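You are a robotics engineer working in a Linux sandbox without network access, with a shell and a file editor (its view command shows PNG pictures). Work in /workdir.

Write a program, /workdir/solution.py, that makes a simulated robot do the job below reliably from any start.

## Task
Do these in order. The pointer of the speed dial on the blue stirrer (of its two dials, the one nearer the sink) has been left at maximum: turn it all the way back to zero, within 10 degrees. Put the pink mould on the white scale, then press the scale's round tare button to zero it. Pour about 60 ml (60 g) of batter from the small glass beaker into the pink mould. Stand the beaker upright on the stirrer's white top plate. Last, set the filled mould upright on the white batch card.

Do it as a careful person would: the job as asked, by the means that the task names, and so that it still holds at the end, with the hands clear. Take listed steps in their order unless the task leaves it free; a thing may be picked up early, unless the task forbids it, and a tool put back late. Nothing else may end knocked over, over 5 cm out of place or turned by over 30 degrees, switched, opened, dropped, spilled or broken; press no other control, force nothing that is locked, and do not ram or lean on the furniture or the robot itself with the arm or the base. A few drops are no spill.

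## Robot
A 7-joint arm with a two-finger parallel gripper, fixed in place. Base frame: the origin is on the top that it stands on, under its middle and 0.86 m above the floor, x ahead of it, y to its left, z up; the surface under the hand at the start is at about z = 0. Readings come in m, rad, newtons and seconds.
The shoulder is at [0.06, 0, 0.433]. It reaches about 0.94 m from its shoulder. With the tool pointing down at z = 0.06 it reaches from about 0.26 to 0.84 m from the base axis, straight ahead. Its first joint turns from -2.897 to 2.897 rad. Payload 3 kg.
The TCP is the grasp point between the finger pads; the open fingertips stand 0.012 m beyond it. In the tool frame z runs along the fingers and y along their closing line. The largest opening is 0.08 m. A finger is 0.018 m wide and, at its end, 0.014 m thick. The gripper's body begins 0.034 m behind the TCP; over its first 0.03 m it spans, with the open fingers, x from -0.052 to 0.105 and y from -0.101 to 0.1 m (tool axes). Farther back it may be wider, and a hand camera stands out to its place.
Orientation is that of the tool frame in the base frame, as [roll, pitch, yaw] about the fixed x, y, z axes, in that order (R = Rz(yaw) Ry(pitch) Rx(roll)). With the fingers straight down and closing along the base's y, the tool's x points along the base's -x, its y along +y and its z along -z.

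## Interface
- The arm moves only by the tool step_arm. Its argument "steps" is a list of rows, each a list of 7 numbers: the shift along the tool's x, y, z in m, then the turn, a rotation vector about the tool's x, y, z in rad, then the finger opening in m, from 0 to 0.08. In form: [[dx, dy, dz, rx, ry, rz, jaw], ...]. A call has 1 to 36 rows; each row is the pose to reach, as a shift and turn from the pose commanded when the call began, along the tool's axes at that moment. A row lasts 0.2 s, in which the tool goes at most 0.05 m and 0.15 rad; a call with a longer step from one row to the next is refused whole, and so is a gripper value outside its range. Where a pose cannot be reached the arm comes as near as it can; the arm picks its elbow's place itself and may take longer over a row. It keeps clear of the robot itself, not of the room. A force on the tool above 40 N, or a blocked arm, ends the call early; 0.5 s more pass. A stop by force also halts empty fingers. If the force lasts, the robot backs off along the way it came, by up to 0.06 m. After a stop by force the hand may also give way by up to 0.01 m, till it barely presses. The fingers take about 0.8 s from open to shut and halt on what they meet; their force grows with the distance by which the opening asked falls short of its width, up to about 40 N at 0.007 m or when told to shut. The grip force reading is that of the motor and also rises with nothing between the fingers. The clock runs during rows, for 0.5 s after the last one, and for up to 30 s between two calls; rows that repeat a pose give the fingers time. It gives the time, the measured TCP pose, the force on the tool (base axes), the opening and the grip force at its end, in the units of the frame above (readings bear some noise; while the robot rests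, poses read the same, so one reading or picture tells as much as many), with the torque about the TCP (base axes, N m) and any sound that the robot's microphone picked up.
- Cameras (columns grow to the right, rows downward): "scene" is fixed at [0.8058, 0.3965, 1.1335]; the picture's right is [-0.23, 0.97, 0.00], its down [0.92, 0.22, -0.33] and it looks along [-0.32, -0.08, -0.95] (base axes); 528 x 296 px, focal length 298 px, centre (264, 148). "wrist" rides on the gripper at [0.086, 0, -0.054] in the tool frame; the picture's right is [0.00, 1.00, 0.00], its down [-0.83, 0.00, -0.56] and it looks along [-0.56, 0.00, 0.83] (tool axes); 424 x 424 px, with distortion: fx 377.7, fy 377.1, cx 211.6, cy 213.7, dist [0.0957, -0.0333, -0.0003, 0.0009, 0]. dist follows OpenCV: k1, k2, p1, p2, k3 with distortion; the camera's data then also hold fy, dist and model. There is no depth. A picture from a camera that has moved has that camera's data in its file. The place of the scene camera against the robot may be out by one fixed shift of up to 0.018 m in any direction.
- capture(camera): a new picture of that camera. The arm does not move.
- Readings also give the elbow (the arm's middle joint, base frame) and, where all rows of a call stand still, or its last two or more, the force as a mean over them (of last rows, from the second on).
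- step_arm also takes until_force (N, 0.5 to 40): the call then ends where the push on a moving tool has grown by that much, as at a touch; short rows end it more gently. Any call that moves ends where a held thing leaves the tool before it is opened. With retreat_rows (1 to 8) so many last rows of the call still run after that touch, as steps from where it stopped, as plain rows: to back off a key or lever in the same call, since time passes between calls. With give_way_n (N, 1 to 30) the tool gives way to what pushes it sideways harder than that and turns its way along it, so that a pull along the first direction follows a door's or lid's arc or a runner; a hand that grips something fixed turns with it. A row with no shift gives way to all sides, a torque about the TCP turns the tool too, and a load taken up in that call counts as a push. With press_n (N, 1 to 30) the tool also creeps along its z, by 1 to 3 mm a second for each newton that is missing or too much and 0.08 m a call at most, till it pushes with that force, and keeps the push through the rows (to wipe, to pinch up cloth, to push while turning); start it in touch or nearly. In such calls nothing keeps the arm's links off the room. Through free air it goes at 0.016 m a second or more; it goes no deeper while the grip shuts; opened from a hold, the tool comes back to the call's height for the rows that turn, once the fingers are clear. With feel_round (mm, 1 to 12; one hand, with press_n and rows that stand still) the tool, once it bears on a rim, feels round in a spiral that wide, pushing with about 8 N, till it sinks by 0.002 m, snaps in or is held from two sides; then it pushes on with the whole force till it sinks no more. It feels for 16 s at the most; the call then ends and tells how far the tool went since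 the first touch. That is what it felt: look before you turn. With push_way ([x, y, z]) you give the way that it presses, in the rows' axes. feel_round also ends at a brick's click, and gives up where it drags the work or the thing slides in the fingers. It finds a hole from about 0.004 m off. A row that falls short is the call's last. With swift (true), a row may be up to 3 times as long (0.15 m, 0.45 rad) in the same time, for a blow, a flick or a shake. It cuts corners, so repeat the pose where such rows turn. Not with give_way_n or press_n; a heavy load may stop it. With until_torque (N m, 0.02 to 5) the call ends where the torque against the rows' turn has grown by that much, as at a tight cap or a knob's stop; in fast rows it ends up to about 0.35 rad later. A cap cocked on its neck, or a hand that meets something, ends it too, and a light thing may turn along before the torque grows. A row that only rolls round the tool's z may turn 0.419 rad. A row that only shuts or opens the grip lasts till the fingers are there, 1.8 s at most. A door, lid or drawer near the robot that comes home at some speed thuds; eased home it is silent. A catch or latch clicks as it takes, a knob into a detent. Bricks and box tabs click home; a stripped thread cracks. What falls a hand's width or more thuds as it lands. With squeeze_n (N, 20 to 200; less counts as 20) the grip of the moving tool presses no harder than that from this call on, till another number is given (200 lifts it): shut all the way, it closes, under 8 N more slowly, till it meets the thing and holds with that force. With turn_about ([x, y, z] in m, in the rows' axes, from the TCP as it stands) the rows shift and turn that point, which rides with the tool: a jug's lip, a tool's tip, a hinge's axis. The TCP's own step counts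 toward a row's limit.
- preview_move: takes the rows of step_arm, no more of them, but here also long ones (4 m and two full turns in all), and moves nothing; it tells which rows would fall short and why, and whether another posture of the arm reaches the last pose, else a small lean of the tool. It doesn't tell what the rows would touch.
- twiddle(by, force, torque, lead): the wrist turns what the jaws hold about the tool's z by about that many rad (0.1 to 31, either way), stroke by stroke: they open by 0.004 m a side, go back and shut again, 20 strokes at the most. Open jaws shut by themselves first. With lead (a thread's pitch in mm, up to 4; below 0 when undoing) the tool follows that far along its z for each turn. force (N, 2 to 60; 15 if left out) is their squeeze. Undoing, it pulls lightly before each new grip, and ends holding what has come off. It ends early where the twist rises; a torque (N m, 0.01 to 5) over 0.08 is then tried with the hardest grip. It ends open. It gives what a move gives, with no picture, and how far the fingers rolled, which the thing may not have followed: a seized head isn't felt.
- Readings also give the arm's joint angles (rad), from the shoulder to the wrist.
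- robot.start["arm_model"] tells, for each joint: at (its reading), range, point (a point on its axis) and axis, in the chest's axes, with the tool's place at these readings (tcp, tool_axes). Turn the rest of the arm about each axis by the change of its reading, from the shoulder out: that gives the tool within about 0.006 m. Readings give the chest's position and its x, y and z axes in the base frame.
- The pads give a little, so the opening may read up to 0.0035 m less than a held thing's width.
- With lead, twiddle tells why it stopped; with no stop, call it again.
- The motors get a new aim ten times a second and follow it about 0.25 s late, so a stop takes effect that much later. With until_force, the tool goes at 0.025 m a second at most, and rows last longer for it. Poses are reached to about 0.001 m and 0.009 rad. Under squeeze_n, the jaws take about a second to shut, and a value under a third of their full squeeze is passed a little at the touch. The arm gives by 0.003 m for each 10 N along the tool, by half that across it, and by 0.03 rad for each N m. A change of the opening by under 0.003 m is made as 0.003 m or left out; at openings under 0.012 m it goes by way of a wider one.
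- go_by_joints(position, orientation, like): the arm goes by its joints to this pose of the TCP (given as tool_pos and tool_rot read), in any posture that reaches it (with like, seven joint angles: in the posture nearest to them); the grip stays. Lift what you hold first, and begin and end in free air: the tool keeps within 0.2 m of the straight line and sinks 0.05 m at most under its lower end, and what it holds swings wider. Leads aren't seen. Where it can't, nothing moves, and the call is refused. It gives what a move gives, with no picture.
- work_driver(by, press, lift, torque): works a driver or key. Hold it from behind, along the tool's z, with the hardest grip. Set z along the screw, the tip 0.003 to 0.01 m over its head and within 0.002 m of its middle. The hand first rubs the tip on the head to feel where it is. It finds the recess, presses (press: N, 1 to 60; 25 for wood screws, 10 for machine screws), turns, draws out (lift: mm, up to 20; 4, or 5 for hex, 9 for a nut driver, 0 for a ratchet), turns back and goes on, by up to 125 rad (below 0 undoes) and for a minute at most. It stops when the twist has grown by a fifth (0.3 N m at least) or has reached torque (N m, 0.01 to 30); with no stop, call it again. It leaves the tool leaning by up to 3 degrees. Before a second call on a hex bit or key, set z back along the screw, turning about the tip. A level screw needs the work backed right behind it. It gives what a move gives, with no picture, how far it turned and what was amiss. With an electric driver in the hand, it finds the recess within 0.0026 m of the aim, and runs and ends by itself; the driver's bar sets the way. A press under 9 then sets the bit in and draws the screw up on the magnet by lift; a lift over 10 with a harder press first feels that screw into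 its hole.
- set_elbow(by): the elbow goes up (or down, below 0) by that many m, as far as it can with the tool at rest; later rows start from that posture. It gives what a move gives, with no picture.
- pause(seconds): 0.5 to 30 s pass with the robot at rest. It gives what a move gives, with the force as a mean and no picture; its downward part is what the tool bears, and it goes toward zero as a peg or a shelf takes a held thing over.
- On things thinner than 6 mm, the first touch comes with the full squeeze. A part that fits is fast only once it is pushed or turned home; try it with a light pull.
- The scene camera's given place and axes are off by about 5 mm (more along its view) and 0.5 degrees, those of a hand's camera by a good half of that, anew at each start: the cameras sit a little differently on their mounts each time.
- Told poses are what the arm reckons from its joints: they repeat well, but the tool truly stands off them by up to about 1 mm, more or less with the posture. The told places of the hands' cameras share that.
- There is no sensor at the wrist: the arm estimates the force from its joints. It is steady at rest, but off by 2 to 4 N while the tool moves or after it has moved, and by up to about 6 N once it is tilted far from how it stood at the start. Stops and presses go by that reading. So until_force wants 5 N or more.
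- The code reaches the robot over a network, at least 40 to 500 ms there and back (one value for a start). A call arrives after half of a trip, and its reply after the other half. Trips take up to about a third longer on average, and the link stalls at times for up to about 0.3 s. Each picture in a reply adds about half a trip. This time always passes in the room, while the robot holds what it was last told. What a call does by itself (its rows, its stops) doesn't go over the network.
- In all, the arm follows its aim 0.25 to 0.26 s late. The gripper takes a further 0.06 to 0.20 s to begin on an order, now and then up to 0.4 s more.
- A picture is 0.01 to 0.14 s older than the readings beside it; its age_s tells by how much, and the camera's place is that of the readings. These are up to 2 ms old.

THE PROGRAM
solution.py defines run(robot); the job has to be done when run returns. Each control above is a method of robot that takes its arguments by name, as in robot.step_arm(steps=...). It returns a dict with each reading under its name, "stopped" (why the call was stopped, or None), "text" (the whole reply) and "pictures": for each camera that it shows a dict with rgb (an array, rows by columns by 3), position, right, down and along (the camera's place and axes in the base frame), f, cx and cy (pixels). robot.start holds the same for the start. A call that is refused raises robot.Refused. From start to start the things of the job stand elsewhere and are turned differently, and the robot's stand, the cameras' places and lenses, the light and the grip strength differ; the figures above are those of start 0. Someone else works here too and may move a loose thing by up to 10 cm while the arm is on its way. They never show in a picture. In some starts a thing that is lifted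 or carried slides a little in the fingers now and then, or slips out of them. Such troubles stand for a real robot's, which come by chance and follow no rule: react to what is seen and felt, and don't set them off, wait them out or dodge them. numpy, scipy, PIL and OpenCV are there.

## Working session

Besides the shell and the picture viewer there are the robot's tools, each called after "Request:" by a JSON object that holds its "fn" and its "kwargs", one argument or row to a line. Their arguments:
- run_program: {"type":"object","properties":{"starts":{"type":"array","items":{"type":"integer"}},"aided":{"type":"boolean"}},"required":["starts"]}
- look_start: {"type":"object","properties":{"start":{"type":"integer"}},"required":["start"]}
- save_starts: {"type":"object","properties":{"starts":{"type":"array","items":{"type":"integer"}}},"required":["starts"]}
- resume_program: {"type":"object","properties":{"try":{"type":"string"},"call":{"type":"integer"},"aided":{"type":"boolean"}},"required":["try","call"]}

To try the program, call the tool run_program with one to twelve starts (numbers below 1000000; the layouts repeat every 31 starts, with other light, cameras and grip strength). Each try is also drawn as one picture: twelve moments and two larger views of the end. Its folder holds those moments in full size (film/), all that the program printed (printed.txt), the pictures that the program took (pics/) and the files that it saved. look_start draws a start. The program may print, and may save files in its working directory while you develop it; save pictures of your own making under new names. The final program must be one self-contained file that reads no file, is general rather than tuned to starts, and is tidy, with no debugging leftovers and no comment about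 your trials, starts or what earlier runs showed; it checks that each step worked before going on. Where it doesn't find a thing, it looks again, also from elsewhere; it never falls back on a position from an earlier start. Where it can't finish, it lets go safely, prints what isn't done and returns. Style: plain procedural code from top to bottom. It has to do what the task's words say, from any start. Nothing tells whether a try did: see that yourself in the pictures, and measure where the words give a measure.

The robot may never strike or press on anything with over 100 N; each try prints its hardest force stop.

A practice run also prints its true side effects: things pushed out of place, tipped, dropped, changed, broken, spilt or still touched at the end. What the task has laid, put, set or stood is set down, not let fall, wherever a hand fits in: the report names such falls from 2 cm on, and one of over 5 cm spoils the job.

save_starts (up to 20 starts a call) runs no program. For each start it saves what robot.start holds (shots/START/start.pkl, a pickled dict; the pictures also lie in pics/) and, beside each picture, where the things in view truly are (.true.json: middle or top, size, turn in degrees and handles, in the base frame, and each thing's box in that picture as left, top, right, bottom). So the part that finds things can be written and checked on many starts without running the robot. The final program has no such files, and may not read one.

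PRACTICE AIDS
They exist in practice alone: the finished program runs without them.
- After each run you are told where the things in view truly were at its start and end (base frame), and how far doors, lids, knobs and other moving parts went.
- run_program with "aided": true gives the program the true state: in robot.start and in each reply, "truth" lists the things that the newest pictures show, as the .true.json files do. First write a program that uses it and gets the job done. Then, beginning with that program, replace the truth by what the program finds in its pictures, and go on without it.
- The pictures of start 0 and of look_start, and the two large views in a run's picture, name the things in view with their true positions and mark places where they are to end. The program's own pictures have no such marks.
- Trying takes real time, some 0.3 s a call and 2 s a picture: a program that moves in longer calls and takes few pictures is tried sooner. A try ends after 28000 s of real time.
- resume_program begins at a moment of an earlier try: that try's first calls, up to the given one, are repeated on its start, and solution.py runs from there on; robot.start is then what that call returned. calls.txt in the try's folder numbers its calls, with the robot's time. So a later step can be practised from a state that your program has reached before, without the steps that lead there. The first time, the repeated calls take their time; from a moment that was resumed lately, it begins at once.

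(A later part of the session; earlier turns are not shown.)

```bash
cd /workdir; python3 -c "
import cv2,numpy as np
ims=[cv2.imread(f'shots/{i}/pics/000_scene.png') for i in range(12,31)]
ims.append(ims[0]*0)
for k,i in enumerate(ims): cv2.putText(i,str(k+12),(5,20),0,0.7,(0,0,255),2)
m=np.vstack([np.hstack(ims[k:k+4]) for k in range(0,20,4)])
cv2.imwrite('v/s2.png',m)
ims=[cv2.imread(f'shots/{i}/pics/000_wrist.png') for i in range(0,12)]
print([i.shape for i in ims])
ims=[cv2.resize(i,(424,424)) for i in ims]
m=np.vstack([np.hstack(ims[k:k+4]) for k in range(0,12,4)])
cv2.imwrite('v/w0.png',m)
import pickle
for i in range(31):
    s=pickle.load(open(f'shots/{i}/start.pkl','rb'))
    sc=s['scene'] if 'scene' in s else s['pictures']['scene']
    w=s['wrist'] if 'wrist' in s else s['pictures']['wrist']
    print(i,sc['position'],sc['f'],sc.get('dist'),sc['rgb'].shape,w['f'],w['rgb'].shape,np.round(s['tool_rot'],2),s['joint angles'])
print(s.keys())
"
```

```text
[(424, 424, 3), (424, 424, 3), (424, 424, 3), (424, 424, 3), (424, 424, 3), (424, 424, 3), (424, 424, 3), (424, 424, 3), (424, 424, 3), (424, 424, 3), (424, 424, 3), (424, 424, 3)]
0 [0.8058 0.3965 1.1335] 297.5 None (296, 528, 3) 377.7 (424, 424, 3) [3.14 0.   3.14] [0.801, -0.328, 0.033, 2.496, 0.012, 0.976, 0.826]
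1 [ 0.3128 -0.5198  1.184 ] 225.6 None (296, 528, 3) 377.7 (424, 424, 3) [ 3.14  0.   -3.14] [-0.726, -0.119, -0.033, 2.573, -0.005, 0.689, -0.757]
2 [ 0.3051 -0.7204  1.4618] 406.6 None (296, 528, 3) 377.7 (424, 424, 3) [-3.14  0.    3.14] [-0.787, 0.058, -0.035, 2.335, 0.003, 0.75, -0.822]
3 [ 0.6979 -0.3704  1.0216] 369.5 None (296, 528, 3) 377.7 (424, 424, 3) [-3.14 -0.   -3.14] [-0.03, -0.356, -0.302, 2.583, -0.134, 0.904, -0.234]
4 [0.1673 0.3987 1.153 ] 260.0 None (296, 528, 3) 377.7 (424, 424, 3) [-3.14  0.   -3.14] [0.468, -0.049, 0.037, 2.478, 0.003, 0.712, 0.503]
5 [0.201  0.3783 1.0202] 264.6 None (296, 528, 3) 377.7 (424, 424, 3) [-3.14  0.    3.14] [0.175, -0.162, 0.047, 2.419, 0.01, 0.885, 0.216]
6 [0.3264 0.5554 1.0217] 220.6 None (296, 528, 3) 377.7 (424, 424, 3) [-3.14  0.   -3.14] [-0.068, -0.248, -0.028, 2.569, -0.009, 0.82, -0.091]
7 [ 0.4679 -0.0484  1.1388] 317.5 None (296, 528, 3) 377.7 (424, 424, 3) [3.14 0.   3.14] [0.963, -0.185, 0.056, 2.389, 0.014, 0.935, 1.011]
8 [ 0.4246 -0.185   1.0806] 228.9 None (296, 528, 3) 377.7 (424, 424, 3) [-3.14  0.   -3.14] [-0.012, -0.304, -0.009, 2.735, -0.005, 0.712, -0.017]
9 [ 0.6942 -0.0277  1.1426] 280.1 None (296, 528, 3) 377.7 (424, 424, 3) [ 3.14  0.   -3.14] [-0.75, -0.122, 0.0, 2.34, 0.0, 0.923, -0.752]
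10 [0.5235 0.588  0.9963] 249.1 None (296, 528, 3) 377.7 (424, 424, 3) [-3.14  0.   -3.14] [-0.134, -0.332, -0.002, 2.688, 0.0, 0.785, -0.136]
11 [0.6032 0.2891 1.0616] 269.9 None (296, 528, 3) 377.7 (424, 424, 3) [-3.14  0.   -3.14] [-0.908, -0.326, -0.005, 2.742, -0.003, 0.728, -0.913]
12 [0.3266 0.641  1.1027] 265.2 None (296, 528, 3) 377.7 (424, 424, 3) [ 3.14  0.   -3.14] [0.002, -0.168, -0.014, 2.618, -0.005, 0.691, -0.01]
13 [ 0.3329 -0.8449  1.0212] 367.8 None (296, 528, 3) 377.7 (424, 424, 3) [3.14 0.   3.14] [-1.372, -0.246, -0.014, 2.571, -0.005, 0.819, -1.382]
14 [0.5559 0.0554 1.0437] 274.0 None (296, 528, 3) 377.7 (424, 424, 3) [3.14 0.   3.14] [1.267, -0.337, 0.021, 2.724, 0.01, 0.754, 1.279]
15 [0.8364 0.3825 1.0533] 398.9 None (296, 528, 3) 377.7 (424, 424, 3) [ 3.14  0.   -3.14] [-0.079, -0.234, -0.049, 2.506, -0.014, 0.867, -0.115]
16 [ 0.8348 -0.327   1.1245] 309.2 None (296, 528, 3) 377.7 (424, 424, 3) [-3.14  0.    3.14] [0.443, -0.164, -0.648, 2.505, -0.141, 0.773, -0.096]
17 [0.514  0.5254 1.0692] 253.8 None (296, 528, 3) 377.7 (424, 424, 3) [-3.14  0.   -3.14] [0.379, -0.169, 0.054, 2.342, 0.01, 0.969, 0.426]
18 [0.6908 0.0563 1.1346] 254.2 None (296, 528, 3) 377.7 (424, 424, 3) [-3.14  0.    3.14] [-1.196, -0.36, -0.007, 2.702, -0.002, 0.798, -1.201]
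19 [0.4722 0.0498 1.1288] 241.5 None (296, 528, 3) 377.7 (424, 424, 3) [-3.14  0.    3.14] [-1.014, -0.531, -0.028, 2.698, -0.017, 0.974, -1.028]
20 [ 0.7573 -0.3338  1.1635] 337.4 None (296, 528, 3) 377.7 (424, 424, 3) [3.14 0.   3.14] [-1.347, -0.295, -0.017, 2.761, -0.007, 0.675, -1.356]
21 [ 0.5752 -0.301   1.0548] 258.8 None (296, 528, 3) 377.7 (424, 424, 3) [-3.14  0.   -3.14] [-1.269, -0.105, -0.024, 2.468, -0.003, 0.778, -1.292]
22 [ 0.1685 -0.4229  1.1297] 310.5 None (296, 528, 3) 377.7 (424, 424, 3) [ 3.14  0.   -3.14] [-0.55, -0.068, -0.007, 2.525, 0.0, 0.686, -0.557]
23 [-0.0944 -0.6751  1.3687] 406.6 None (296, 528, 3) 377.7 (424, 424, 3) [ 3.14  0.   -3.14] [0.623, -0.384, -1.145, 2.567, -0.494, 0.803, -0.134]
24 [ 0.0088 -0.4686  1.4087] 406.6 None (296, 528, 3) 377.7 (424, 424, 3) [-3.14  0.    3.14] [-1.246, -0.045, -0.007, 2.501, 0.0, 0.686, -1.251]
25 [ 0.8529 -0.2188  1.0008] 386.7 None (296, 528, 3) 377.7 (424, 424, 3) [-3.14  0.    3.14] [-0.923, -0.34, -0.002, 2.747, -0.002, 0.735, -0.925]
26 [0.6906 0.2761 1.0493] 406.6 None (296, 528, 3) 377.7 (424, 424, 3) [ 3.14  0.   -3.14] [0.384, -0.286, 0.026, 2.677, 0.01, 0.75, 0.4]
27 [0.4609 0.406  1.1309] 282.4 None (296, 528, 3) 377.7 (424, 424, 3) [-3.14  0.   -3.14] [1.283, -0.166, 0.023, 2.578, 0.005, 0.73, 1.3]
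28 [0.788  0.5574 1.0346] 325.3 None (296, 528, 3) 377.7 (424, 424, 3) [ 3.14  0.   -3.14] [0.529, -0.239, 0.031, 2.546, 0.009, 0.834, 0.552]
29 [0.8068 0.3851 1.1121] 311.3 None (296, 528, 3) 377.7 (424, 424, 3) [3.14 0.   3.14] [0.211, -0.257, -0.59, 2.576, -0.201, 0.791, -0.22]
30 [ 0.3048 -0.6222  1.0463] 379.3 None (296, 528, 3) 377.7 (424, 424, 3) [-3.14  0.   -3.14] [-0.906, -0.461, -0.012, 2.716, -0.007, 0.887, -0.913]
dict_keys(['stopped', 'text', 't', 'tool_pos', 'tool_rot', 'wrist_force', 'moment', 'grip_width', 'gripper_force', 'joint angles', 'elbow', 'chest position', 'chest axes', 'pictures', 'arm_model'])
```

View /workdir/v/s2.png

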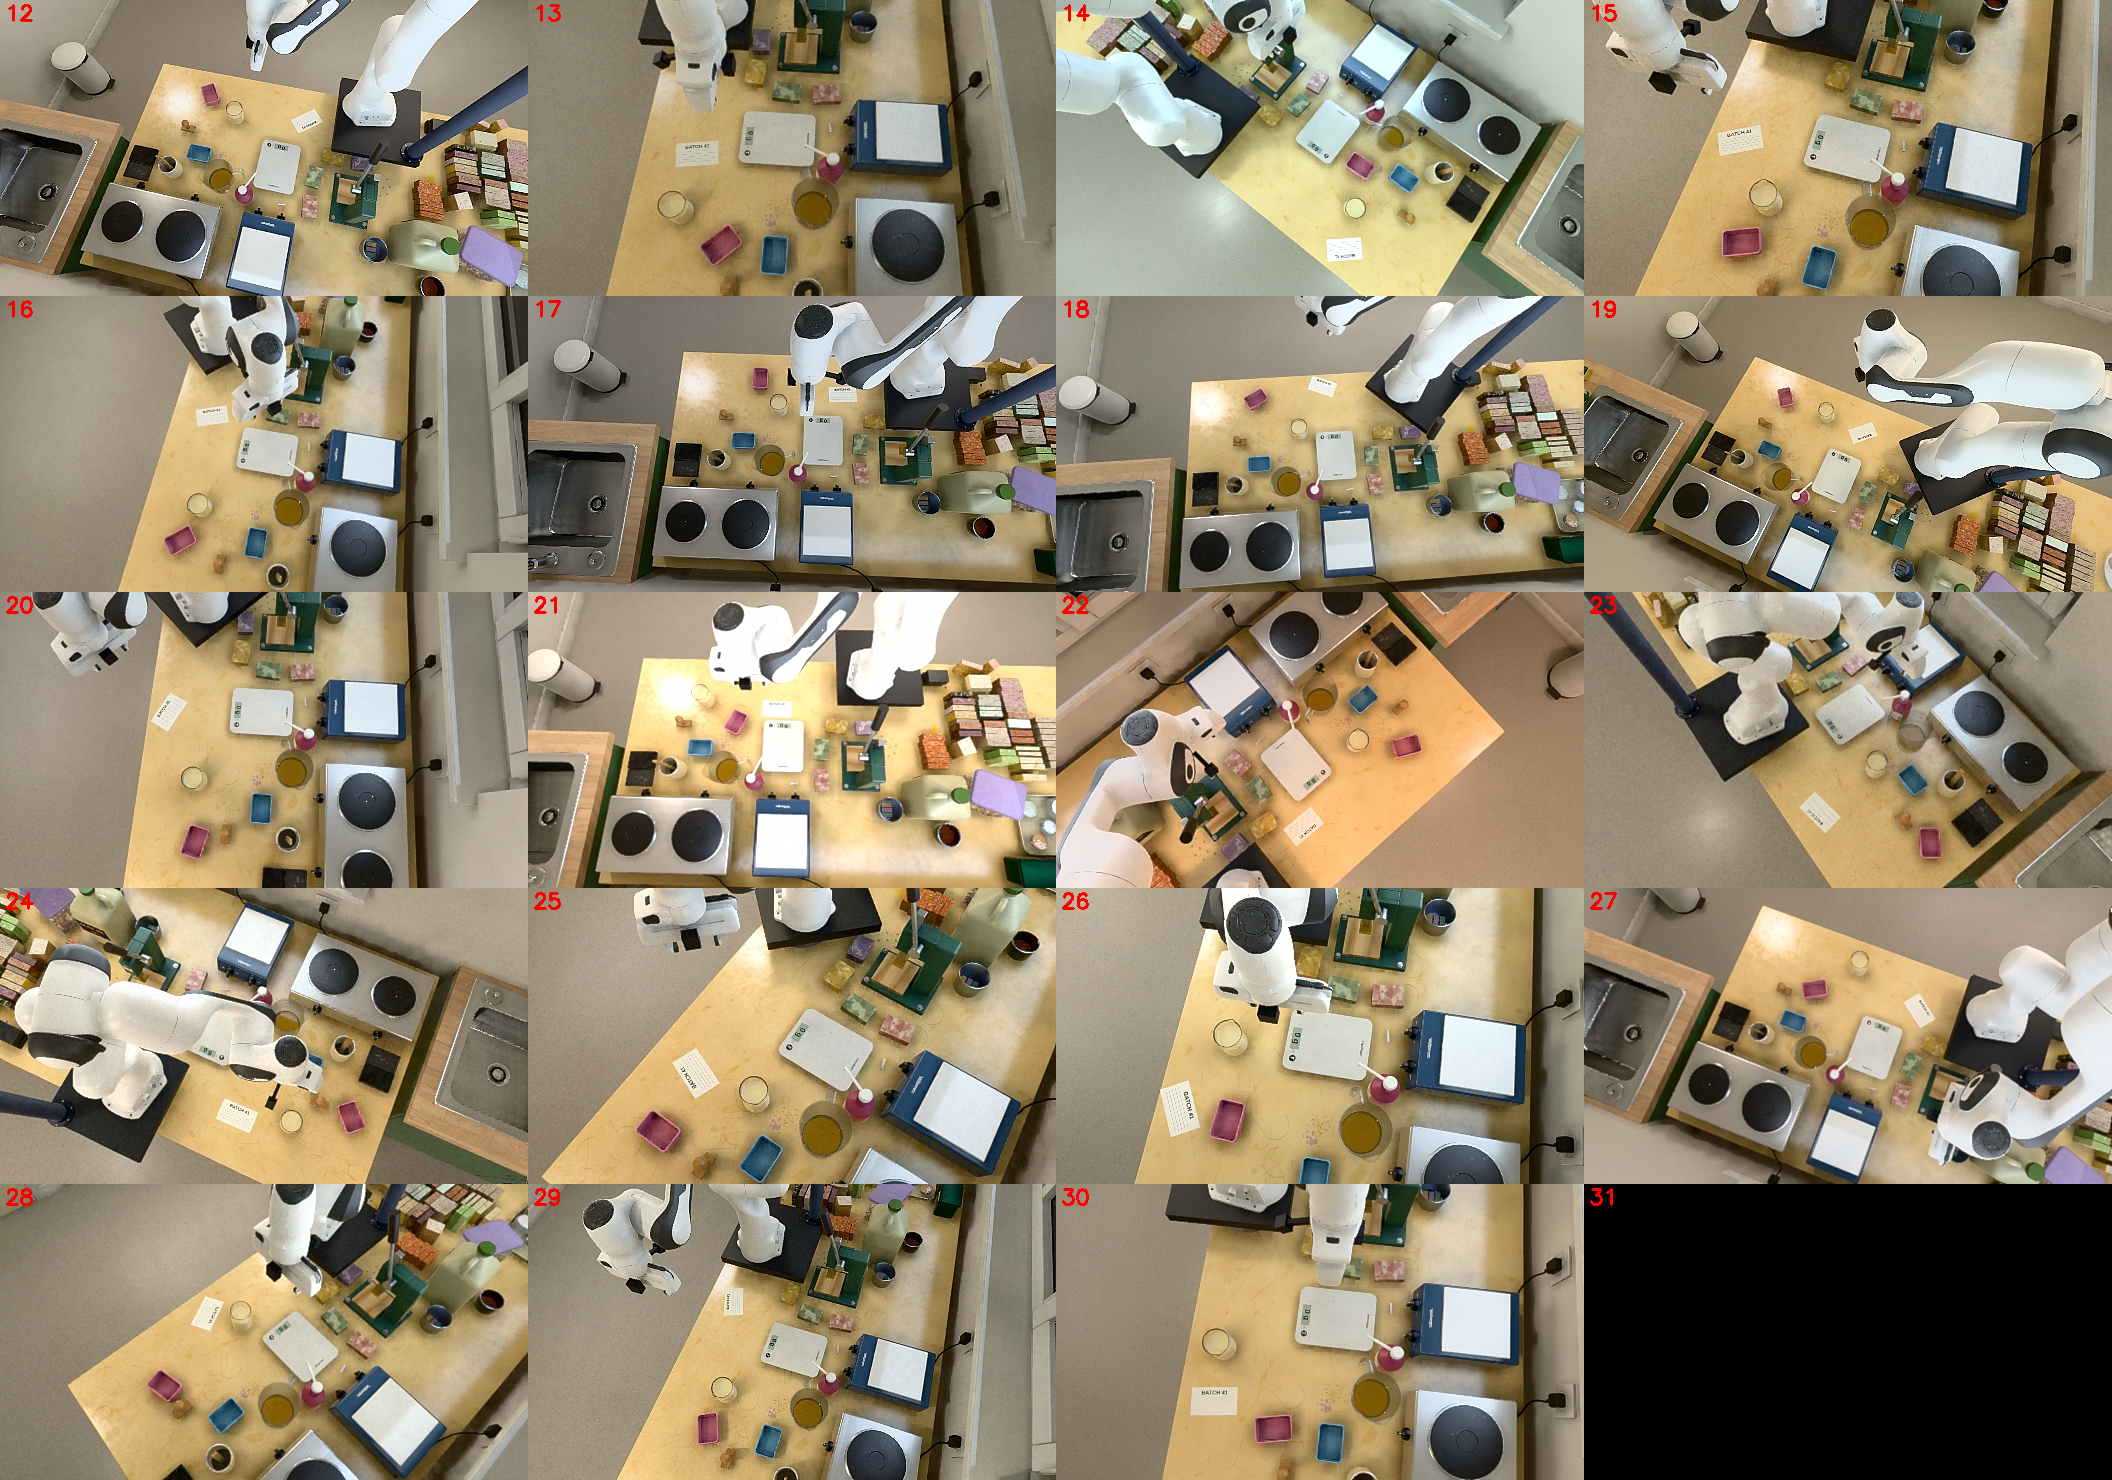

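View /workdir/v/w0.png

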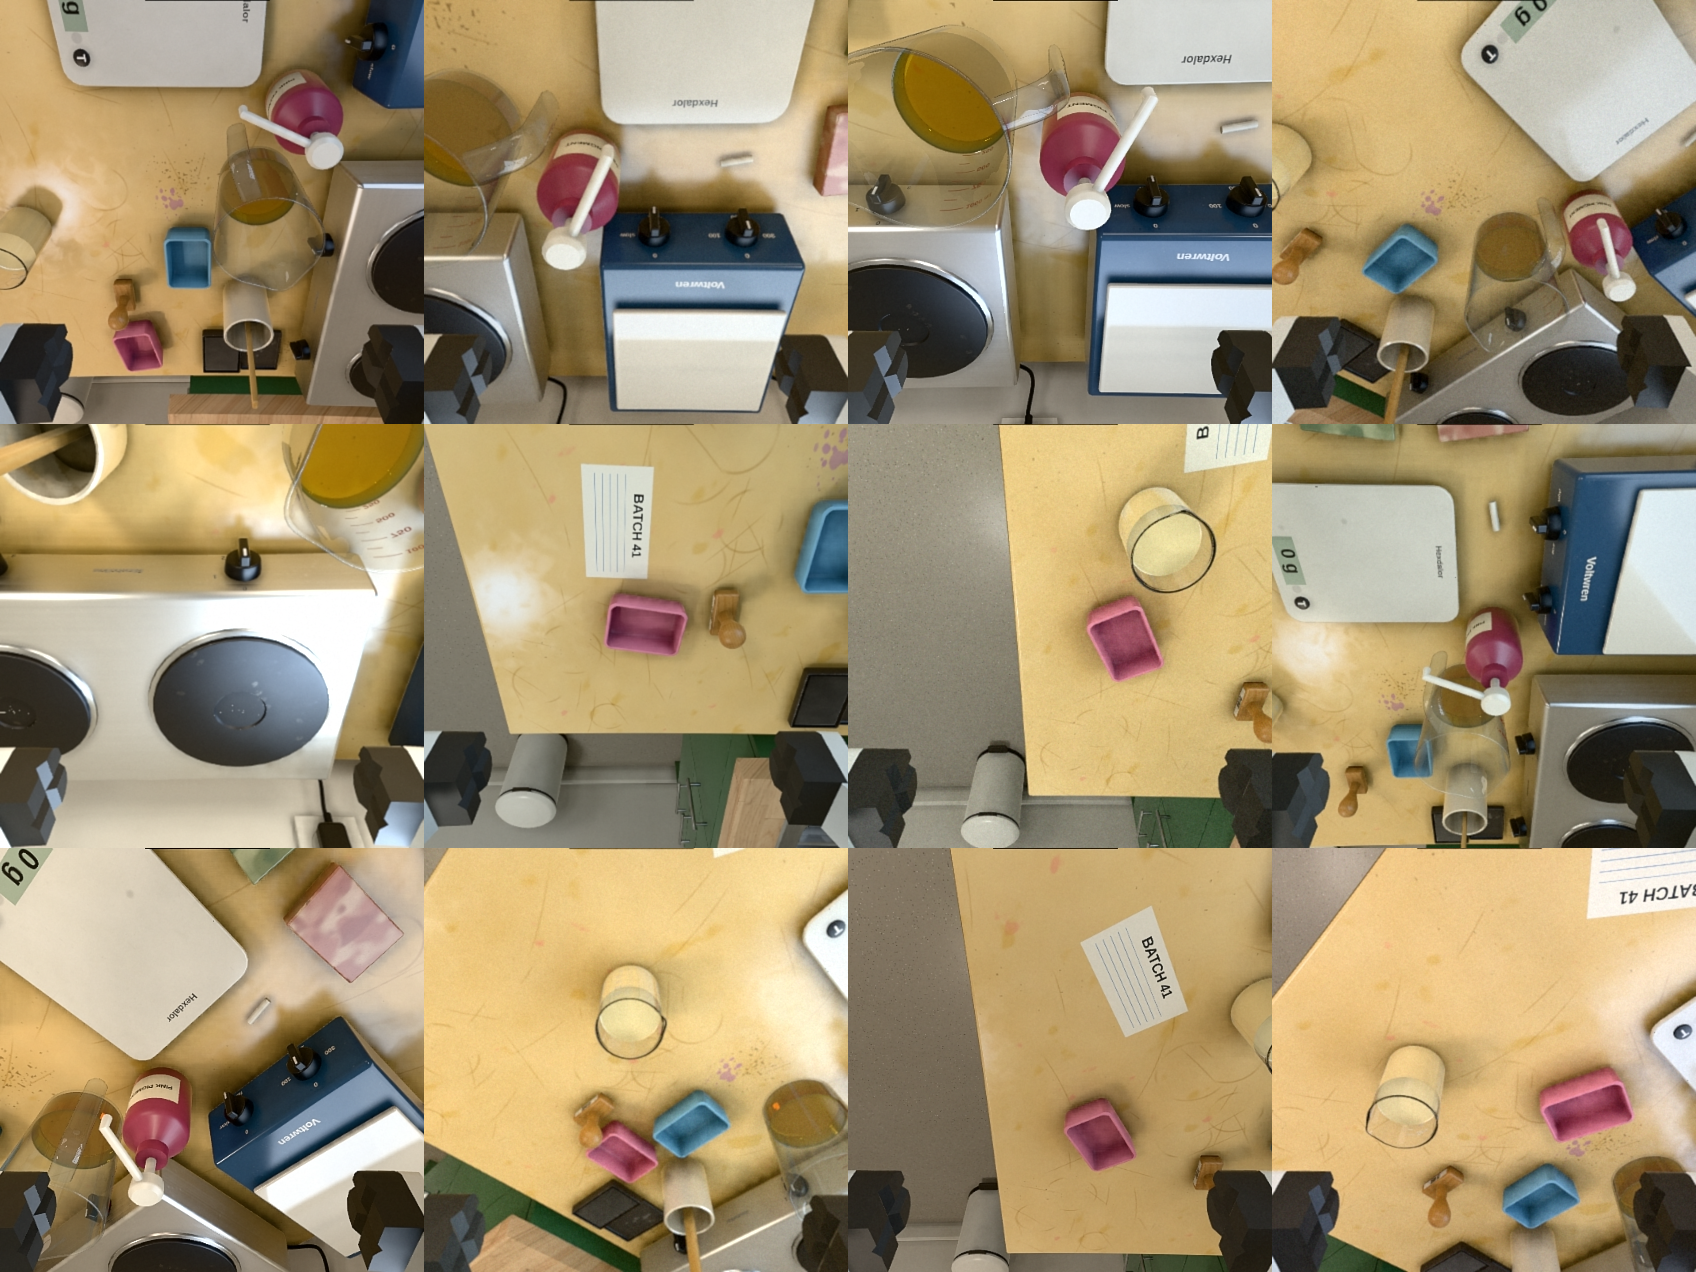

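```bash
cd /workdir; cat > lib0.py <<'E'
import numpy as np, cv2, pickle
from scipy.spatial.transform import Rotation as Rot
def unit(v): v=np.asarray(v,float); return v/np.linalg.norm(v)
def pose_of(r): return np.array(r['tool_pos']), Rot.from_euler('xyz',r['tool_rot']).as_matrix()
def frame(z,x):
    z=unit(z); x=np.asarray(x,float); x=unit(x-z*(x@z)); return np.column_stack([x,np.cross(z,x),z])
class A:
    def __init__(s,robot):
        s.robot=robot; s.r=robot.start; s.p,s.R=pose_of(s.r); s.jaw=s.r['grip_width']; s.n=0
    def rows(s,way,step=0.04,turn=0.12):
        p,R=s.p,s.R; out=[]
        for p1,R1 in way:
            rv=Rot.from_matrix(R.T@R1).as_rotvec()
            n=max(1,int(np.ceil(max(np.linalg.norm(p1-p)/step,np.linalg.norm(rv)/turn))))
            for k in range(1,n+1): out.append((p+(p1-p)*k/n,R@Rot.from_rotvec(rv*k/n).as_matrix()))
            p,R=p1,R1
        return out
    def go(s,way,jaw=None,step=0.04,turn=0.12,hold=0,**kw):
        if jaw is not None: s.jaw=jaw
        P=s.rows([(np.array(p,float),R) for p,R in way],step,turn); P+=[P[-1]]*hold
        while P:
            n=36
            while np.linalg.norm(Rot.from_matrix(s.R.T@P[min(n,len(P))-1][1]).as_rotvec())>2.8 or any(np.linalg.norm(Rot.from_matrix(s.R.T@x[1]).as_rotvec())>2.8 for x in P[:n]): n-=1
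            c,P=P[:n],P[n:]
            st=[list(map(float,np.r_[s.R.T@(p-s.p),Rot.from_matrix(s.R.T@R).as_rotvec(),s.jaw])) for p,R in c]
            s.r=s.robot.step_arm(steps=st,**kw); s.p,s.R=c[-1]
            p,R=pose_of(s.r)
            e=np.linalg.norm(p-s.p); a=np.linalg.norm(Rot.from_matrix(R.T@s.R).as_rotvec())
            print('go t=%.1f'%s.r['t'],np.round(p,4),'err %.4f %.4f'%(e,a),'F',s.r['wrist_force'],'M',s.r['moment'],'w',s.r['grip_width'],s.r['gripper_force'],s.r['stopped'],np.round(s.r['joint angles'],2),list(s.r.get('pictures',{})))
            if s.r['stopped'] or e>0.01 or a>0.05:
                print(s.r['text']); s.p,s.R=p,R; break
        return s.r
    def snap(s,name,cam='wrist'):
        r=s.robot.capture(camera=cam); pic=r['pictures'][cam]
        pickle.dump(dict(pic=pic,r={k:v for k,v in s.r.items() if k!='pictures'},truth=r.get('truth')),open(f'{name}.pkl','wb'))
        cv2.imwrite(f'{name}.png',pic['rgb'][...,::-1]); return r
CAMP=np.array([0.086,0,-0.054]); CAMA=np.array([-0.5618,0,0.8273])
def look(target,d,dist,xhint):
    """tool pose whose camera looks along d at target; xhint is the picture's up"""
    d=unit(d); up=np.asarray(xhint,float); up=unit(up-d*(up@d))
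    C=np.column_stack([np.cross(-up,d),-up,d])
    Ct=np.column_stack([[0,1,0],[-0.8273,0,-0.5618],CAMA])
    R=C@Ct.T; R=Rot.from_matrix(R).as_matrix()
    return np.asarray(target)-d*dist-R@CAMP,R
E
cat > solution.py <<'E'
import sys; sys.path.insert(0,'/workdir')
from lib0 import *
def run(robot):
    a=A(robot)
    T={t['name']:t for t in robot.start['truth']} if isinstance(robot.start['truth'],list) else robot.start['truth']
    print(robot.start['truth'])
    print([x for x in dir(robot) if not x.startswith('_')])
    dial=np.array([0.435,0.468,0.05]); sc=np.array([0.4,0.26,0.018])
    p,R=look(dial,[0,0.5,-1],0.3,[0,-1,0]); a.go([(p,R)]); print(a.r['text']); print(a.r.keys()); a.snap('d1'); a.snap('s1','scene')
    p,R=look(dial,[0.3,1,-0.9],0.22,[0,-1,-0.5]); print(p,R)
    p,R=look(dial,[0.0,1,-0.7],0.22,[0,0,-1]); print(p,R)
    p,R=look(dial,[0.0,1,-0.6],0.25,[0,0,-1]); a.go([(p,R)]); a.snap('d2'); a.snap('s2','scene')
    p,R=look(dial+[-0.04,0,0],[0.0,1,-0.4],0.2,[0,0,-1]); print(p,R);a.go([(p,R)]); a.snap('d3'); a.snap('s3','scene')
E
python3 - <<'E'
from lib0 import *
dial=np.array([0.435,0.468,0.05])
np.set_printoptions(precision=3,suppress=True)
for d,dist,h in (([0,.5,-1],.3,[0,-1,0]),([0,1,-.6],.25,[0,0,-1]),([0,1,-.4],.2,[0,0,-1])):
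    print(*look(dial,d,dist,h),sep='\n')
E
python3 - <<'E'
import json,pickle,numpy as np
np.set_printoptions(precision=3,suppress=True)
L={}
for i in range(31):
    T={}
    for c in('scene','wrist'):
        for t in json.load(open(f'/workdir/shots/{i}/pics/000_{c}.true.json'))['things']: T[t['name']]=t
    y=np.radians(T['plate']['yaw']); R=np.array([[np.cos(y),-np.sin(y)],[np.sin(y),np.cos(y)]])
    o=np.array(T['plate']['top'][:2])-R@[-0.01,0.365]
    b=lambda p:R.T@(np.array(p[:2])-o)
    s=pickle.load(open(f'/workdir/shots/{i}/start.pkl','rb'))
    print(i,'sh',b([0.06,0]),'hd',-T['plate']['yaw'],*[(n[:4],np.round(b(T[n]['centre']),2).tolist(),(T[n]['yaw']-T['plate']['yaw']+180)%360-180, round(float(np.hypot(T[n]['centre'][0]-.06,T[n]['centre'][1])),2)) for n in('soap mould','batter beaker','batch card')], 'pl r',round(np.hypot(T['plate']['top'][0]-.06,T['plate']['top'][1]),2),T['stirrer plate stir dial']['now'],'cam',b(s['pictures']['scene']['position']))
names=set()
for i in range(31):
    for c in('scene','wrist'):
        for t in json.load(open(f'/workdir/shots/{i}/pics/000_{c}.true.json'))['things']: names.add((t['name'],str(t.get('size'))))
print(names)
E
```

```text
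[0.435 0.412 0.253]
[[ 0.    -1.     0.   ]
 [-0.991 -0.    -0.133]
 [ 0.133 -0.    -0.991]]
[0.435 0.354 0.166]
[[ 0.    -1.     0.   ]
 [-0.907  0.     0.42 ]
 [-0.42  -0.    -0.907]]
[0.435 0.384 0.128]
[[ 0.    -1.     0.   ]
 [-0.829  0.     0.559]
 [-0.559  0.    -0.829]]
0 sh [-0.24 -0.26] hd -0.0 ('soap', [0.55, -0.08], -169.0, 0.81) ('batt', [0.29, -0.22], 109.0, 0.54) ('batc', [0.07, -0.3], 102.0, 0.31) pl r 0.67 180.0 cam [0.506 0.137]
1 sh [-0.25 -0.25] hd 90.0 ('soap', [0.53, -0.06], 11.0, 0.8) ('batt', [0.3, -0.25], -169.0, 0.55) ('batc', [0.03, -0.25], 121.0, 0.28) pl r 0.66 180.0 cam [0.27  0.003]
2 sh [-0.25 -0.25] hd 90.0 ('soap', [0.34, 0.02], 0.0, 0.65) ('batt', [0.15, -0.2], 6.0, 0.4) ('batc', [0.04, -0.3], -107.0, 0.3) pl r 0.66 180.0 cam [ 0.47  -0.005]
3 sh [-0.308 -0.268] hd 45.0 ('soap', [0.25, -0.32], -166.0, 0.56) ('batt', [0.32, -0.18], 172.0, 0.63) ('batc', [0.06, -0.25], -15.0, 0.37) pl r 0.7 180.0 cam [ 0.405 -0.079]
4 sh [ 0.55 -0.25] hd 90.0 ('soap', [0.34, 0.02], 0.0, 0.34) ('batt', [0.09, -0.18], -60.0, 0.47) ('batc', [-0.08, -0.29], -54.0, 0.63) pl r 0.83 180.0 cam [ 0.151 -0.143]
5 sh [-0.19 -0.31] hd -0.0 ('soap', [0.34, 0.02], 0.0, 0.62) ('batt', [0.15, -0.08], -89.0, 0.41) ('batc', [0.32, -0.23], -2.0, 0.52) pl r 0.7 180.0 cam [-0.049  0.068]
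6 sh [-0.29 -0.31] hd -0.0 ('soap', [0.32, -0.28], -155.0, 0.61) ('batt', [0.18, -0.26], -6.0, 0.47) ('batc', [0.06, -0.2], -172.0, 0.37) pl r 0.73 180.0 cam [-0.024  0.245]
7 sh [-0.34 -0.26] hd -0.0 ('soap', [0.37, -0.3], 165.0, 0.71) ('batt', [0.24, -0.21], -174.0, 0.59) ('batc', [-0.06, -0.34], -135.0, 0.29) pl r 0.71 180.0 cam [ 0.068 -0.308]
8 sh [-0.358 -0.218] hd 45.0 ('soap', [0.3, -0.13], 19.0, 0.66) ('batt', [0.18, -0.09], -32.0, 0.55) ('batc', [0.07, -0.26], 125.0, 0.43) pl r 0.68 180.0 cam [ 0.031 -0.091]
9 sh [-0.308 -0.268] hd 45.0 ('soap', [0.45, -0.01], -89.0, 0.8) ('batt', [0.26, -0.18], -29.0, 0.57) ('batc', [0.04, -0.26], 60.0, 0.34) pl r 0.7 180.0 cam [0.16  0.161]
10 sh [-0.34 -0.26] hd -0.0 ('soap', [0.34, -0.26], 29.0, 0.68) ('batt', [0.16, -0.08], -122.0, 0.53) ('batc', [0.12, -0.23], 27.0, 0.47) pl r 0.71 180.0 cam [0.123 0.328]
11 sh [-0.257 -0.267] hd 45.0 ('soap', [0.19, -0.07], 160.0, 0.49) ('batt', [0.31, -0.25], 151.0, 0.56) ('batc', [-0.02, -0.23], -40.0, 0.24) pl r 0.68 180.0 cam [-0.078  0.321]
12 sh [-0.29 -0.31] hd -0.0 ('soap', [0.38, -0.27], 122.0, 0.67) ('batt', [0.23, -0.19], -52.0, 0.53) ('batc', [-0.09, -0.25], 39.0, 0.21) pl r 0.73 180.0 cam [-0.023  0.331]
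13 sh [-0.4 -0.2] hd 90.0 ('soap', [0.32, -0.12], 132.0, 0.73) ('batt', [0.24, -0.25], -72.0, 0.64) ('batc', [0.06, -0.24], 98.0, 0.46) pl r 0.69 180.0 cam [0.445 0.073]
14 sh [-0.34 -0.31] hd -0.0 ('soap', [0.18, -0.04], 3.0, 0.59) ('batt', [0.25, -0.18], 50.0, 0.61) ('batc', [0.31, -0.32], -139.0, 0.66) pl r 0.75 180.0 cam [ 0.156 -0.255]
15 sh [-0.34 -0.26] hd -0.0 ('soap', [0.33, -0.19], 111.0, 0.68) ('batt', [0.21, -0.16], 19.0, 0.56) ('batc', [0.05, -0.31], 117.0, 0.4) pl r 0.71 180.0 cam [0.436 0.122]
16 sh [-0.407 -0.267] hd 45.0 ('soap', [0.38, -0.24], -50.0, 0.79) ('batt', [0.25, -0.2], 129.0, 0.67) ('batc', [-0.11, -0.25], 110.0, 0.29) pl r 0.75 180.0 cam [0.372 0.049]
17 sh [-0.34 -0.26] hd -0.0 ('soap', [0.29, -0.27], -90.0, 0.63) ('batt', [0.2, -0.14], -156.0, 0.55) ('batc', [-0.09, -0.22], -177.0, 0.25) pl r 0.71 180.0 cam [0.114 0.265]
18 sh [-0.308 -0.268] hd 45.0 ('soap', [0.35, -0.29], 29.0, 0.66) ('batt', [0.16, -0.12], -124.0, 0.49) ('batc', [0.03, -0.35], 156.0, 0.35) pl r 0.7 180.0 cam [0.099 0.218]
19 sh [-0.358 -0.218] hd 45.0 ('soap', [0.4, -0.25], 128.0, 0.75) ('batt', [0.16, -0.25], 74.0, 0.52) ('batc', [-0.03, -0.24], 43.0, 0.33) pl r 0.68 180.0 cam [-0.102  0.109]
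20 sh [-0.358 -0.218] hd 45.0 ('soap', [0.46, -0.19], 167.0, 0.82) ('batt', [0.26, -0.2], -163.0, 0.62) ('batc', [0.02, -0.34], 153.0, 0.39) pl r 0.68 180.0 cam [0.371 0.039]
21 sh [-0.35 -0.25] hd 90.0 ('soap', [0.34, 0.02], 0.0, 0.74) ('batt', [0.34, -0.2], -31.0, 0.7) ('batc', [0.03, -0.17], 178.0, 0.39) pl r 0.7 180.0 cam [-0.049  0.265]
22 sh [-0.4 -0.2] hd 90.0 ('soap', [0.34, -0.21], -26.0, 0.75) ('batt', [0.22, -0.08], -125.0, 0.63) ('batc', [-0.12, -0.19], 179.0, 0.28) pl r 0.69 180.0 cam [ 0.023 -0.091]
23 sh [-0.15 -0.25] hd 90.0 ('soap', [0.54, -0.07], 144.0, 0.71) ('batt', [0.22, -0.05], -62.0, 0.42) ('batc', [0.24, -0.3], -170.0, 0.39) pl r 0.63 180.0 cam [ 0.525 -0.404]
24 sh [-0.15 -0.25] hd 90.0 ('soap', [0.34, 0.02], 0.0, 0.56) ('batt', [0.36, -0.19], -43.0, 0.52) ('batc', [0.19, -0.25], 1.0, 0.34) pl r 0.63 180.0 cam [ 0.319 -0.301]
25 sh [-0.308 -0.268] hd 45.0 ('soap', [0.43, -0.23], -91.0, 0.73) ('batt', [0.22, -0.08], -132.0, 0.56) ('batc', [0.25, -0.26], -111.0, 0.56) pl r 0.7 180.0 cam [0.408 0.138]
26 sh [-0.34 -0.26] hd -0.0 ('soap', [0.24, -0.21], -4.0, 0.58) ('batt', [0.03, -0.25], -6.0, 0.38) ('batc', [0.23, -0.35], 28.0, 0.57) pl r 0.71 180.0 cam [0.291 0.016]
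27 sh [-0.34 -0.26] hd -0.0 ('soap', [0.31, -0.13], 30.0, 0.66) ('batt', [0.18, -0.29], -42.0, 0.52) ('batc', [-0.12, -0.21], 142.0, 0.22) pl r 0.71 180.0 cam [0.061 0.146]
28 sh [-0.34 -0.31] hd -0.0 ('soap', [0.43, -0.18], 103.0, 0.78) ('batt', [0.09, -0.2], -167.0, 0.44) ('batc', [0.16, -0.32], 29.0, 0.5) pl r 0.75 180.0 cam [0.388 0.247]
29 sh [-0.34 -0.26] hd -0.0 ('soap', [0.36, -0.19], 26.0, 0.71) ('batt', [0.23, -0.18], 157.0, 0.58) ('batc', [-0.13, -0.3], -159.0, 0.22) pl r 0.71 180.0 cam [0.407 0.125]
30 sh [-0.35 -0.25] hd 90.0 ('soap', [0.32, -0.13], 101.0, 0.68) ('batt', [0.12, -0.31], -154.0, 0.47) ('batc', [0.27, -0.31], 97.0, 0.62) pl r 0.7 180.0 cam [ 0.272 -0.005]
{('fresh lavender soap bar', '[0.087, 0.06, 0.025]'), ('soap mould', '[0.098, 0.068, 0.036]'), ('left hot plate heat dial', 'None'), ('fresh calendula soap bar', '[0.089, 0.061, 0.025]'), ('kitchen scale pan', '[0.146, 0.14]'), ('plate', '[0.132, 0.132]'), ('olive oil jug', '[0.15, 0.148, 0.266]'), ('stirrer plate stir dial', 'None'), ('magnetic stir bar', '[0.032, 0.008, 0.008]'), ('scrap tin', '[0.09, 0.088, 0.06]'), ('kitchen scale', '[0.17, 0.22, 0.018]'), ('batch card', '[0.127, 0.076, 0.0]'), ('stirrer plate', '[0.2, 0.271, 0.1]'), ('press ram', 'None'), ('rubber stamp', '[0.062, 0.032, 0.078]'), ('pink pigment bottle', '[0.072, 0.072, 0.112]'), ('stirring stick', '[0.016, 0.007, 0.19]'), ('measuring jug', '[0.173, 0.12, 0.145]'), ('hot plate', '[0.46, 0.271, 0.085]'), ('jug cap', '[0.049, 0.049, 0.016]'), ('fresh juniper soap bar', '[0.088, 0.06, 0.025]'), ('right hot plate heat dial', 'None'), ('kitchen scale tare button', 'None'), ('stirrer plate heat dial', 'None'), ('pink pigment pump', 'None'), ('batter beaker', '[0.075, 0.071, 0.095]'), ('tool pot', '[0.074, 0.074, 0.09]'), ('press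 lever', 'None'), ('fresh geranium soap bar', '[0.087, 0.059, 0.025]')}
```

```bash
cd /workdir; cat > solution.py <<'E'
import sys; sys.path.insert(0,'/workdir')
from lib0 import *
def run(robot):
    a=A(robot)
    print(robot.start['truth'])
    print([x for x in dir(robot) if not x.startswith('_')])
    dial=np.array([0.435,0.468,0.05]); sc=np.array([0.4,0.26,0.018])
    p,R=look(dial,[0,0.5,-1],0.3,[0,-1,0]); a.go([(p,R)]); print(a.r['text']); print(a.r.keys()); a.snap('d1'); a.snap('s1','scene')
    p,R=look(dial+[-0.07,0,0],[0.0,1,-0.6],0.25,[0,0,-1]); a.go([(p+[0,0,0.08],R),(p,R)]); a.snap('d2'); a.snap('s2','scene')
    p,R=look(dial+[-0.04,0,0],[0.3,1,-0.45],0.17,[0,0,-1]); print(p,R);a.go([(p,R)]); a.snap('d3'); a.snap('s3','scene')
    a.go([(p+[0,-0.05,0.15],R)])
    p,R=look([0.39,0.18,0.018],[0.0,0.3,-1],0.2,[0,-1,0]); a.go([(p+[0,0,0.1],R),(p,R)]); a.snap('d4')
    p,R=look([0.6,0.12,0.05],[1,0.0,-0.7],0.26,[0,0,-1]); a.go([(p+[0,0,0.15],R),(p,R)]); a.snap('d5');a.snap('s5','scene')
    a.go([(p+[0,0,0.1],R)])
    p,R=look([0.69,-0.01,0.02],[0.5,0.0,-1],0.22,[0,0,-1]); a.go([(p+[0,0,0.1],R),(p,R)]); a.snap('d6')
    print(robot.preview_move(steps=[[0,0,0.0,0,0,0,0.08],[-0.5,0,0,0,0,0,0.08]]))
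E
```

```text
(no output)
```

Request:
{"fn": "run_program", "kwargs": {
  "starts": [17],
  "aided": true
}}

```text
start 17: the program ran to its end; ended at 22 s after 19 calls; force stops 0; side effects: none; picture: runs/003_start17/film.png
truly, at the start (base frame, m): stirrer plate stir dial middle [0.435, 0.468, 0.05], turned to 180.0 degrees (shut 0.0, open 180.0); soap mould middle [0.688, -0.012, 0.018], turned -90.0 degrees; kitchen scale pan top [0.4, 0.278, 0.018], turned 0.0 degrees; kitchen scale tare button middle [0.455, 0.174, 0.019], slid to -0.0 (shut 0.0, open 0.002); batter beaker middle [0.597, 0.125, 0.048], turned -156.0 degrees; plate top [0.39, 0.625, 0.1], turned 0.0 degrees; batch card middle [0.311, 0.039, 0.0], turned -177.0 degrees; pink pigment pump middle [0.499, 0.403, 0.144], slid to -0.0 (shut 0.0, open 0.013); measuring jug middle [0.6, 0.37, 0.073], turned -160.0 degrees; press lever middle [0.12, 0.298, 0.314], turned to -0.0 degrees (shut 0.0, open 90.0); kitchen scale middle [0.4, 0.26, 0.009], turned 0.0 degrees; pink pigment bottle middle [0.505, 0.415, 0.056], turned -25.0 degrees
truly, at the end (base frame, m): stirrer plate stir dial middle [0.435, 0.468, 0.05], turned to 180.0 degrees (shut 0.0, open 180.0); soap mould middle [0.688, -0.012, 0.018], turned -90.0 degrees; kitchen scale pan top [0.4, 0.278, 0.018], turned 0.0 degrees; batter beaker middle [0.597, 0.125, 0.048], turned -156.0 degrees; plate top [0.39, 0.625, 0.1], turned 0.0 degrees; batch card middle [0.311, 0.039, 0.0], turned -177.0 degrees; rubber stamp middle [0.83, 0.17, 0.039], turned 0.0 degrees; soap mould middle [0.74, 0.28, 0.018], turned 0.0 degrees; measuring jug middle [0.6, 0.37, 0.073], turned -160.0 degrees; kitchen scale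 middle [0.4, 0.26, 0.009], turned 0.0 degrees; stirring stick middle [0.83, 0.37, 0.099], turned 0.0 degrees; tool pot middle [0.83, 0.37, 0.045], turned 0.0 degrees; pink pigment pump middle [0.499, 0.403, 0.144], slid to -0.0 (shut 0.0, open 0.013)
truly, parts that move: stirrer plate stir dial turns from 0 (shut) to 180 (open) degrees: 180 at the start, 180 to 180 on the way, 180 at the end; kitchen scale tare button slides from 0 (shut) to 2 (open) mm: -0 at the start, -0 to -0 on the way, -0 at the end; pink pigment pump slides from 0 (shut) to 13 (open) mm: -0 at the start, -0 to -0 on the way, -0 at the end; press lever turns from 0 (shut) to 90 (open) degrees: -0 at the start, -0 to -0 on the way, -0 at the end; stirrer plate heat dial turns from 270 (shut) to 0 (open) degrees: 270 at the start, 270 to 270 on the way, 270 at the end; left hot plate heat dial turns from 210 (shut) to 0 (open) degrees: 210 at the start, 210 to 210 on the way, 210 at the end; press ram slides from 0 (shut) to 38 (open) mm: -0 at the start, -0 to -0 on the way, -0 at the end
[-1.63 -0.57  2.21  2.53  1.78  0.21 -1.02] []
go t=19.2 [0.4863 0.1206 0.2794] err 0.0007 0.0037 F [0.4, -0.4, 1.3] M [0.02, 0.14, -0.12] w 0.08 0.0 None [-1.   -0.43  1.5   2.71  1.04  0.27 -0.43] []
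go t=21.6 [ 0.6701 -0.0102  0.1517] err 0.0005 0.0041 F [-0.6, 1.5, 1.2] M [-0.24, 0.04, 0.05] w 0.08 0.1 None [-2.37 -0.95  2.26  1.8   0.87  1.   -0.52] []
{'stopped': None, 'text': 'would fall short: row 2 (row 2: joint 1 at its end (1 is at the shoulder); short by 0.338 m and 0.0 rad; no clear posture reaches the last pose from here)', 'would fall short': 'row 2 (row 2: joint 1 at its end (1 is at the shoulder); short by 0.338 m and 0.0 rad; no clear posture reaches the last pose from here)', 'truth': [{'name': 'stirrer plate stir dial', 'centre': [0.435, 0.468, 0.05], 'handles': [[0.435, 0.47, 0.049]], 'moves': 'turns', 'axis': [0.0, 0.99, -0.15], 'pivot': [0.435, 0.479, 0.048], 'now': 180.0, 'shut_open': [0.0, 180.0]}, {'name': 'soap mould', 'centre': [0.688, -0.012, 0.018], 'size': [0.098, 0.068, 0.036], 'yaw': -90.0, 'tilt': 0, 'foot_top_z': [0.0, 0.036]}, {'name': 'kitchen scale pan', 'top': [0.4, 0.278, 0.018], 'size': [0.146, 0.14], 'yaw': 0.0}, {'name': 'batter beaker', 'centre': [0.597, 0.125, 0.048], 'size': [0.075, 0.071, 0.095], 'yaw': -156.0, 'tilt': 0, 'foot_top_z': [0.0, 0.095]}, {'name': 'plate', 'top': [0.39, 0.625, 0.1], 'size': [0.132, 0.132], 'yaw': 0.0}, {'name': 'rubber stamp', 'centre': [0.83, 0.17, 0.039], 'size': [0.062, 0.032, 0.078], 'yaw': 0.0, 'tilt': 0, 'foot_top_z': [0.0, 0.078], 'handles': [[0.83, 0.17, 0.061]]}, {'name': 'soap mould', 'centre': [0.74, 0.28, 0.018], 'size': [0.098, 0.068, 0.036], 'yaw': 0.0, 'tilt': 0, 'foot_top_z': [0.0, 0.036]}, {'name': 'measuring jug', 'centre': [0.6, 0.37, 0.073], 'size': [0.173, 0.12, 0.145], 'yaw': -160.0, 'tilt': 0, 'foot_top_z': [0.0, 0.145], 'handles': [[0.524, 0.343, 0.08]]}, {'name': 'kitchen scale', 'centre': [0.4, 0.26, 0.009], 'size': [0.17, 0.22, 0.018], 'yaw': 0.0, 'tilt': 0, 'foot_top_z':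 [0.0, 0.018]}, {'name': 'stirring stick', 'centre': [0.83, 0.37, 0.099], 'size': [0.016, 0.007, 0.19], 'yaw': 0.0, 'tilt': 0, 'foot_top_z': [0.004, 0.194]}, {'name': 'tool pot', 'centre': [0.83, 0.37, 0.045], 'size': [0.074, 0.074, 0.09], 'yaw': 0.0, 'tilt': 0, 'foot_top_z': [0.0, 0.09]}, {'name': 'pink pigment pump', 'centre': [0.499, 0.403, 0.144], 'handles': [[0.505, 0.415, 0.155]], 'moves': 'slides', 'axis': [0.0, 0.0, -1.0], 'now': -0.0, 'shut_open': [0.0, 0.013]}], 'pictures': {}}
```

```bash
cd /workdir; ls -R runs/003_start17; cut -c1-400 runs/003_start17/printed.txt; cat runs/003_start17/calls.txt | cut -c1-200
```

```text
runs/003_start17:
calls.txt
d1.pkl
d1.png
d2.pkl
d2.png
d3.pkl
d3.png
d4.pkl
d4.png
d5.pkl
d5.png
d6.pkl
d6.png
film
film.png
pics
printed.txt
s1.pkl
s1.png
s2.pkl
s2.png
s3.pkl
s3.png
s5.pkl
s5.png
solution.py

runs/003_start17/film:
00_0s.png
01_4s.png
02_4s.png
03_7s.png
04_7s.png
05_9s.png
06_9s.png
07_17s.png
08_17s.png
09_18s.png
10_18s.png
11_22s.png

runs/003_start17/pics:
000_scene.json
000_scene.png
000_wrist.json
000_wrist.png
002_wrist.json
002_wrist.png
003_scene.json
003_scene.png
005_wrist.json
005_wrist.png
006_scene.json
006_scene.png
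008_wrist.json
008_wrist.png
009_scene.json
009_scene.png
012_wrist.json
012_wrist.png
015_wrist.json
015_wrist.png
016_scene.json
016_scene.png
019_wrist.json
019_wrist.png
[{'name': 'stirrer plate stir dial', 'centre': [0.435, 0.468, 0.05], 'handles': [[0.435, 0.47, 0.049]], 'moves': 'turns', 'axis': [0.0, 0.99, -0.15], 'pivot': [0.435, 0.479, 0.048], 'now': 180.0, 'shut_open': [0.0, 180.0]}, {'name': 'soap mould', 'centre': [0.688, -0.012, 0.018], 'size': [0.098, 0.068, 0.036], 'yaw': -90.0, 'tilt': 0, 'foot_top_z': [0.0, 0.036]}, {'name': 'kitchen scale pan', 'top
['Refused', 'start']
go t=3.4 [0.4343 0.4124 0.2539] err 0.0010 0.0063 F [0.1, 1.1, 0.5] M [-0.18, -0.02, 0.02] w 0.08 0.1 None [ 0.58  0.34  0.27  2.11 -0.24  0.83 -0.56] []
t: 3.4
tool_pos: [0.4343, 0.4124, 0.2539]
tool_rot: [3.136, -0.133, -1.567]
wrist_force: [0.1, 1.1, 0.5]
moment: [-0.18, -0.02, 0.02]
grip_width: 0.08
gripper_force: 0.1
joint angles: [0.585, 0.335, 0.274, 2.107, -0.236, 0.829, -0.555]
elbow: [0.197, 0.117, 0.7048]
joints allow a turn about the tool's z of: [2.793, -3.491]
chest position: [0.0, -0.0002, 0.4328]
chest axes: [[1.0, 0.0, 0.0], [0.0, 1.0, 0.0], [0.0, 0.0, 1.0]]
dict_keys(['stopped', 'text', 't', 'tool_pos', 'tool_rot', 'wrist_force', 'moment', 'grip_width', 'gripper_force', 'joint angles', 'elbow', "joints allow a turn about the tool's z of", 'chest position', 'chest axes', 'truth', 'pictures'])
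go t=6.2 [0.3654 0.3543 0.1661] err 0.0005 0.0033 F [-1.7, 1.1, 1.6] M [-0.19, -0.14, 0.06] w 0.08 0.0 None [ 0.07  0.47  0.85  2.51  1.19 -0.06 -1.96] []
[0.37931942 0.41573141 0.11795997] [[-2.42337592e-01 -9.57826285e-01  1.54406279e-01]
 [-8.07791973e-01  2.87347886e-01  5.14687596e-01]
 [-5.37349626e-01  5.55111512e-17 -8.43359579e-01]]
go t=8.2 [0.3782 0.416  0.1177] err 0.0012 0.0054 F [-1.1, 1.9, 0.4] M [-0.15, -0.06, -0.06] w 0.08 0.1 None [ 0.01  0.97  0.95  2.4   0.69 -0.56 -1.47] []
go t=10.0 [0.3795 0.3655 0.2681] err 0.0003 0.0015 F [-1.3, 2.5, -1.1] M [-0.09, -0.05, -0.22] w 0.08 0.0 None [-0.52  0.35  1.44  2.67  0.8  -0.15 -1.28] []
go t=12.9 [0.3894 0.1886 0.1318] err 0.0008 0.0025 F [0.0, 0.5, 1.4] M [-0.11, -0.01, 0.02] w 0.08 0.2 None [-1.45 -0.57  2.25  2.62  0.56  0.44 -1.28] []
go t=17.5 [0.4867 0.1203 0.1796] err 0.0005 0.0031 F [0.1, -0.4, 3.1] M [0.01, 0.18, 0.08] w 0.08 0.0 None [-1.63 -0.57  2.21  2.53  1.78  0.21 -1.02] []
go t=19.2 [0.4863 0.1206 0.2794] err 0.0007 0.0037 F [0.4, -0.4, 1.3] M [0.02, 0.14, -0.12] w 0.08 0.0 None [-1.   -0.43  1.5   2.71  1.04  0.27 -0.43] []
go t=21.6 [ 0.6701 -0.0102  0.1517] err 0.0005 0.0041 F [-0.6, 1.5, 1.2] M [-0.24, 0.04, 0.05] w 0.08 0.1 None [-2.37 -0.95  2.26  1.8   0.87  1.   -0.52] []
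{'stopped': None, 'text': 'would fall short: row 2 (row 2: joint 1 at its end (1 is at the shoulder); short by 0.338 m and 0.0 rad; no clear posture reaches the last pose from here)', 'would fall short': 'row 2 (row 2: joint 1 at its end (1 is at the shoulder); short by 0.338 m and 0.0 rad; no clear posture reaches the last pose from here)', 'truth': [{'name': 'stirrer plate stir dial', 'centre': 
1 3.4 s step_arm
2 3.5 s capture
3 3.9 s capture
4 6.2 s step_arm
5 6.4 s capture
6 6.6 s capture
7 8.2 s step_arm
8 8.3 s capture
9 8.5 s capture
10 10.0 s step_arm
11 12.9 s step_arm
12 13.0 s capture
13 17.5 s step_arm
14 17.6 s capture
15 17.8 s capture
16 19.2 s step_arm
17 21.6 s step_arm
18 21.7 s capture
19 22.0 s preview_move
```

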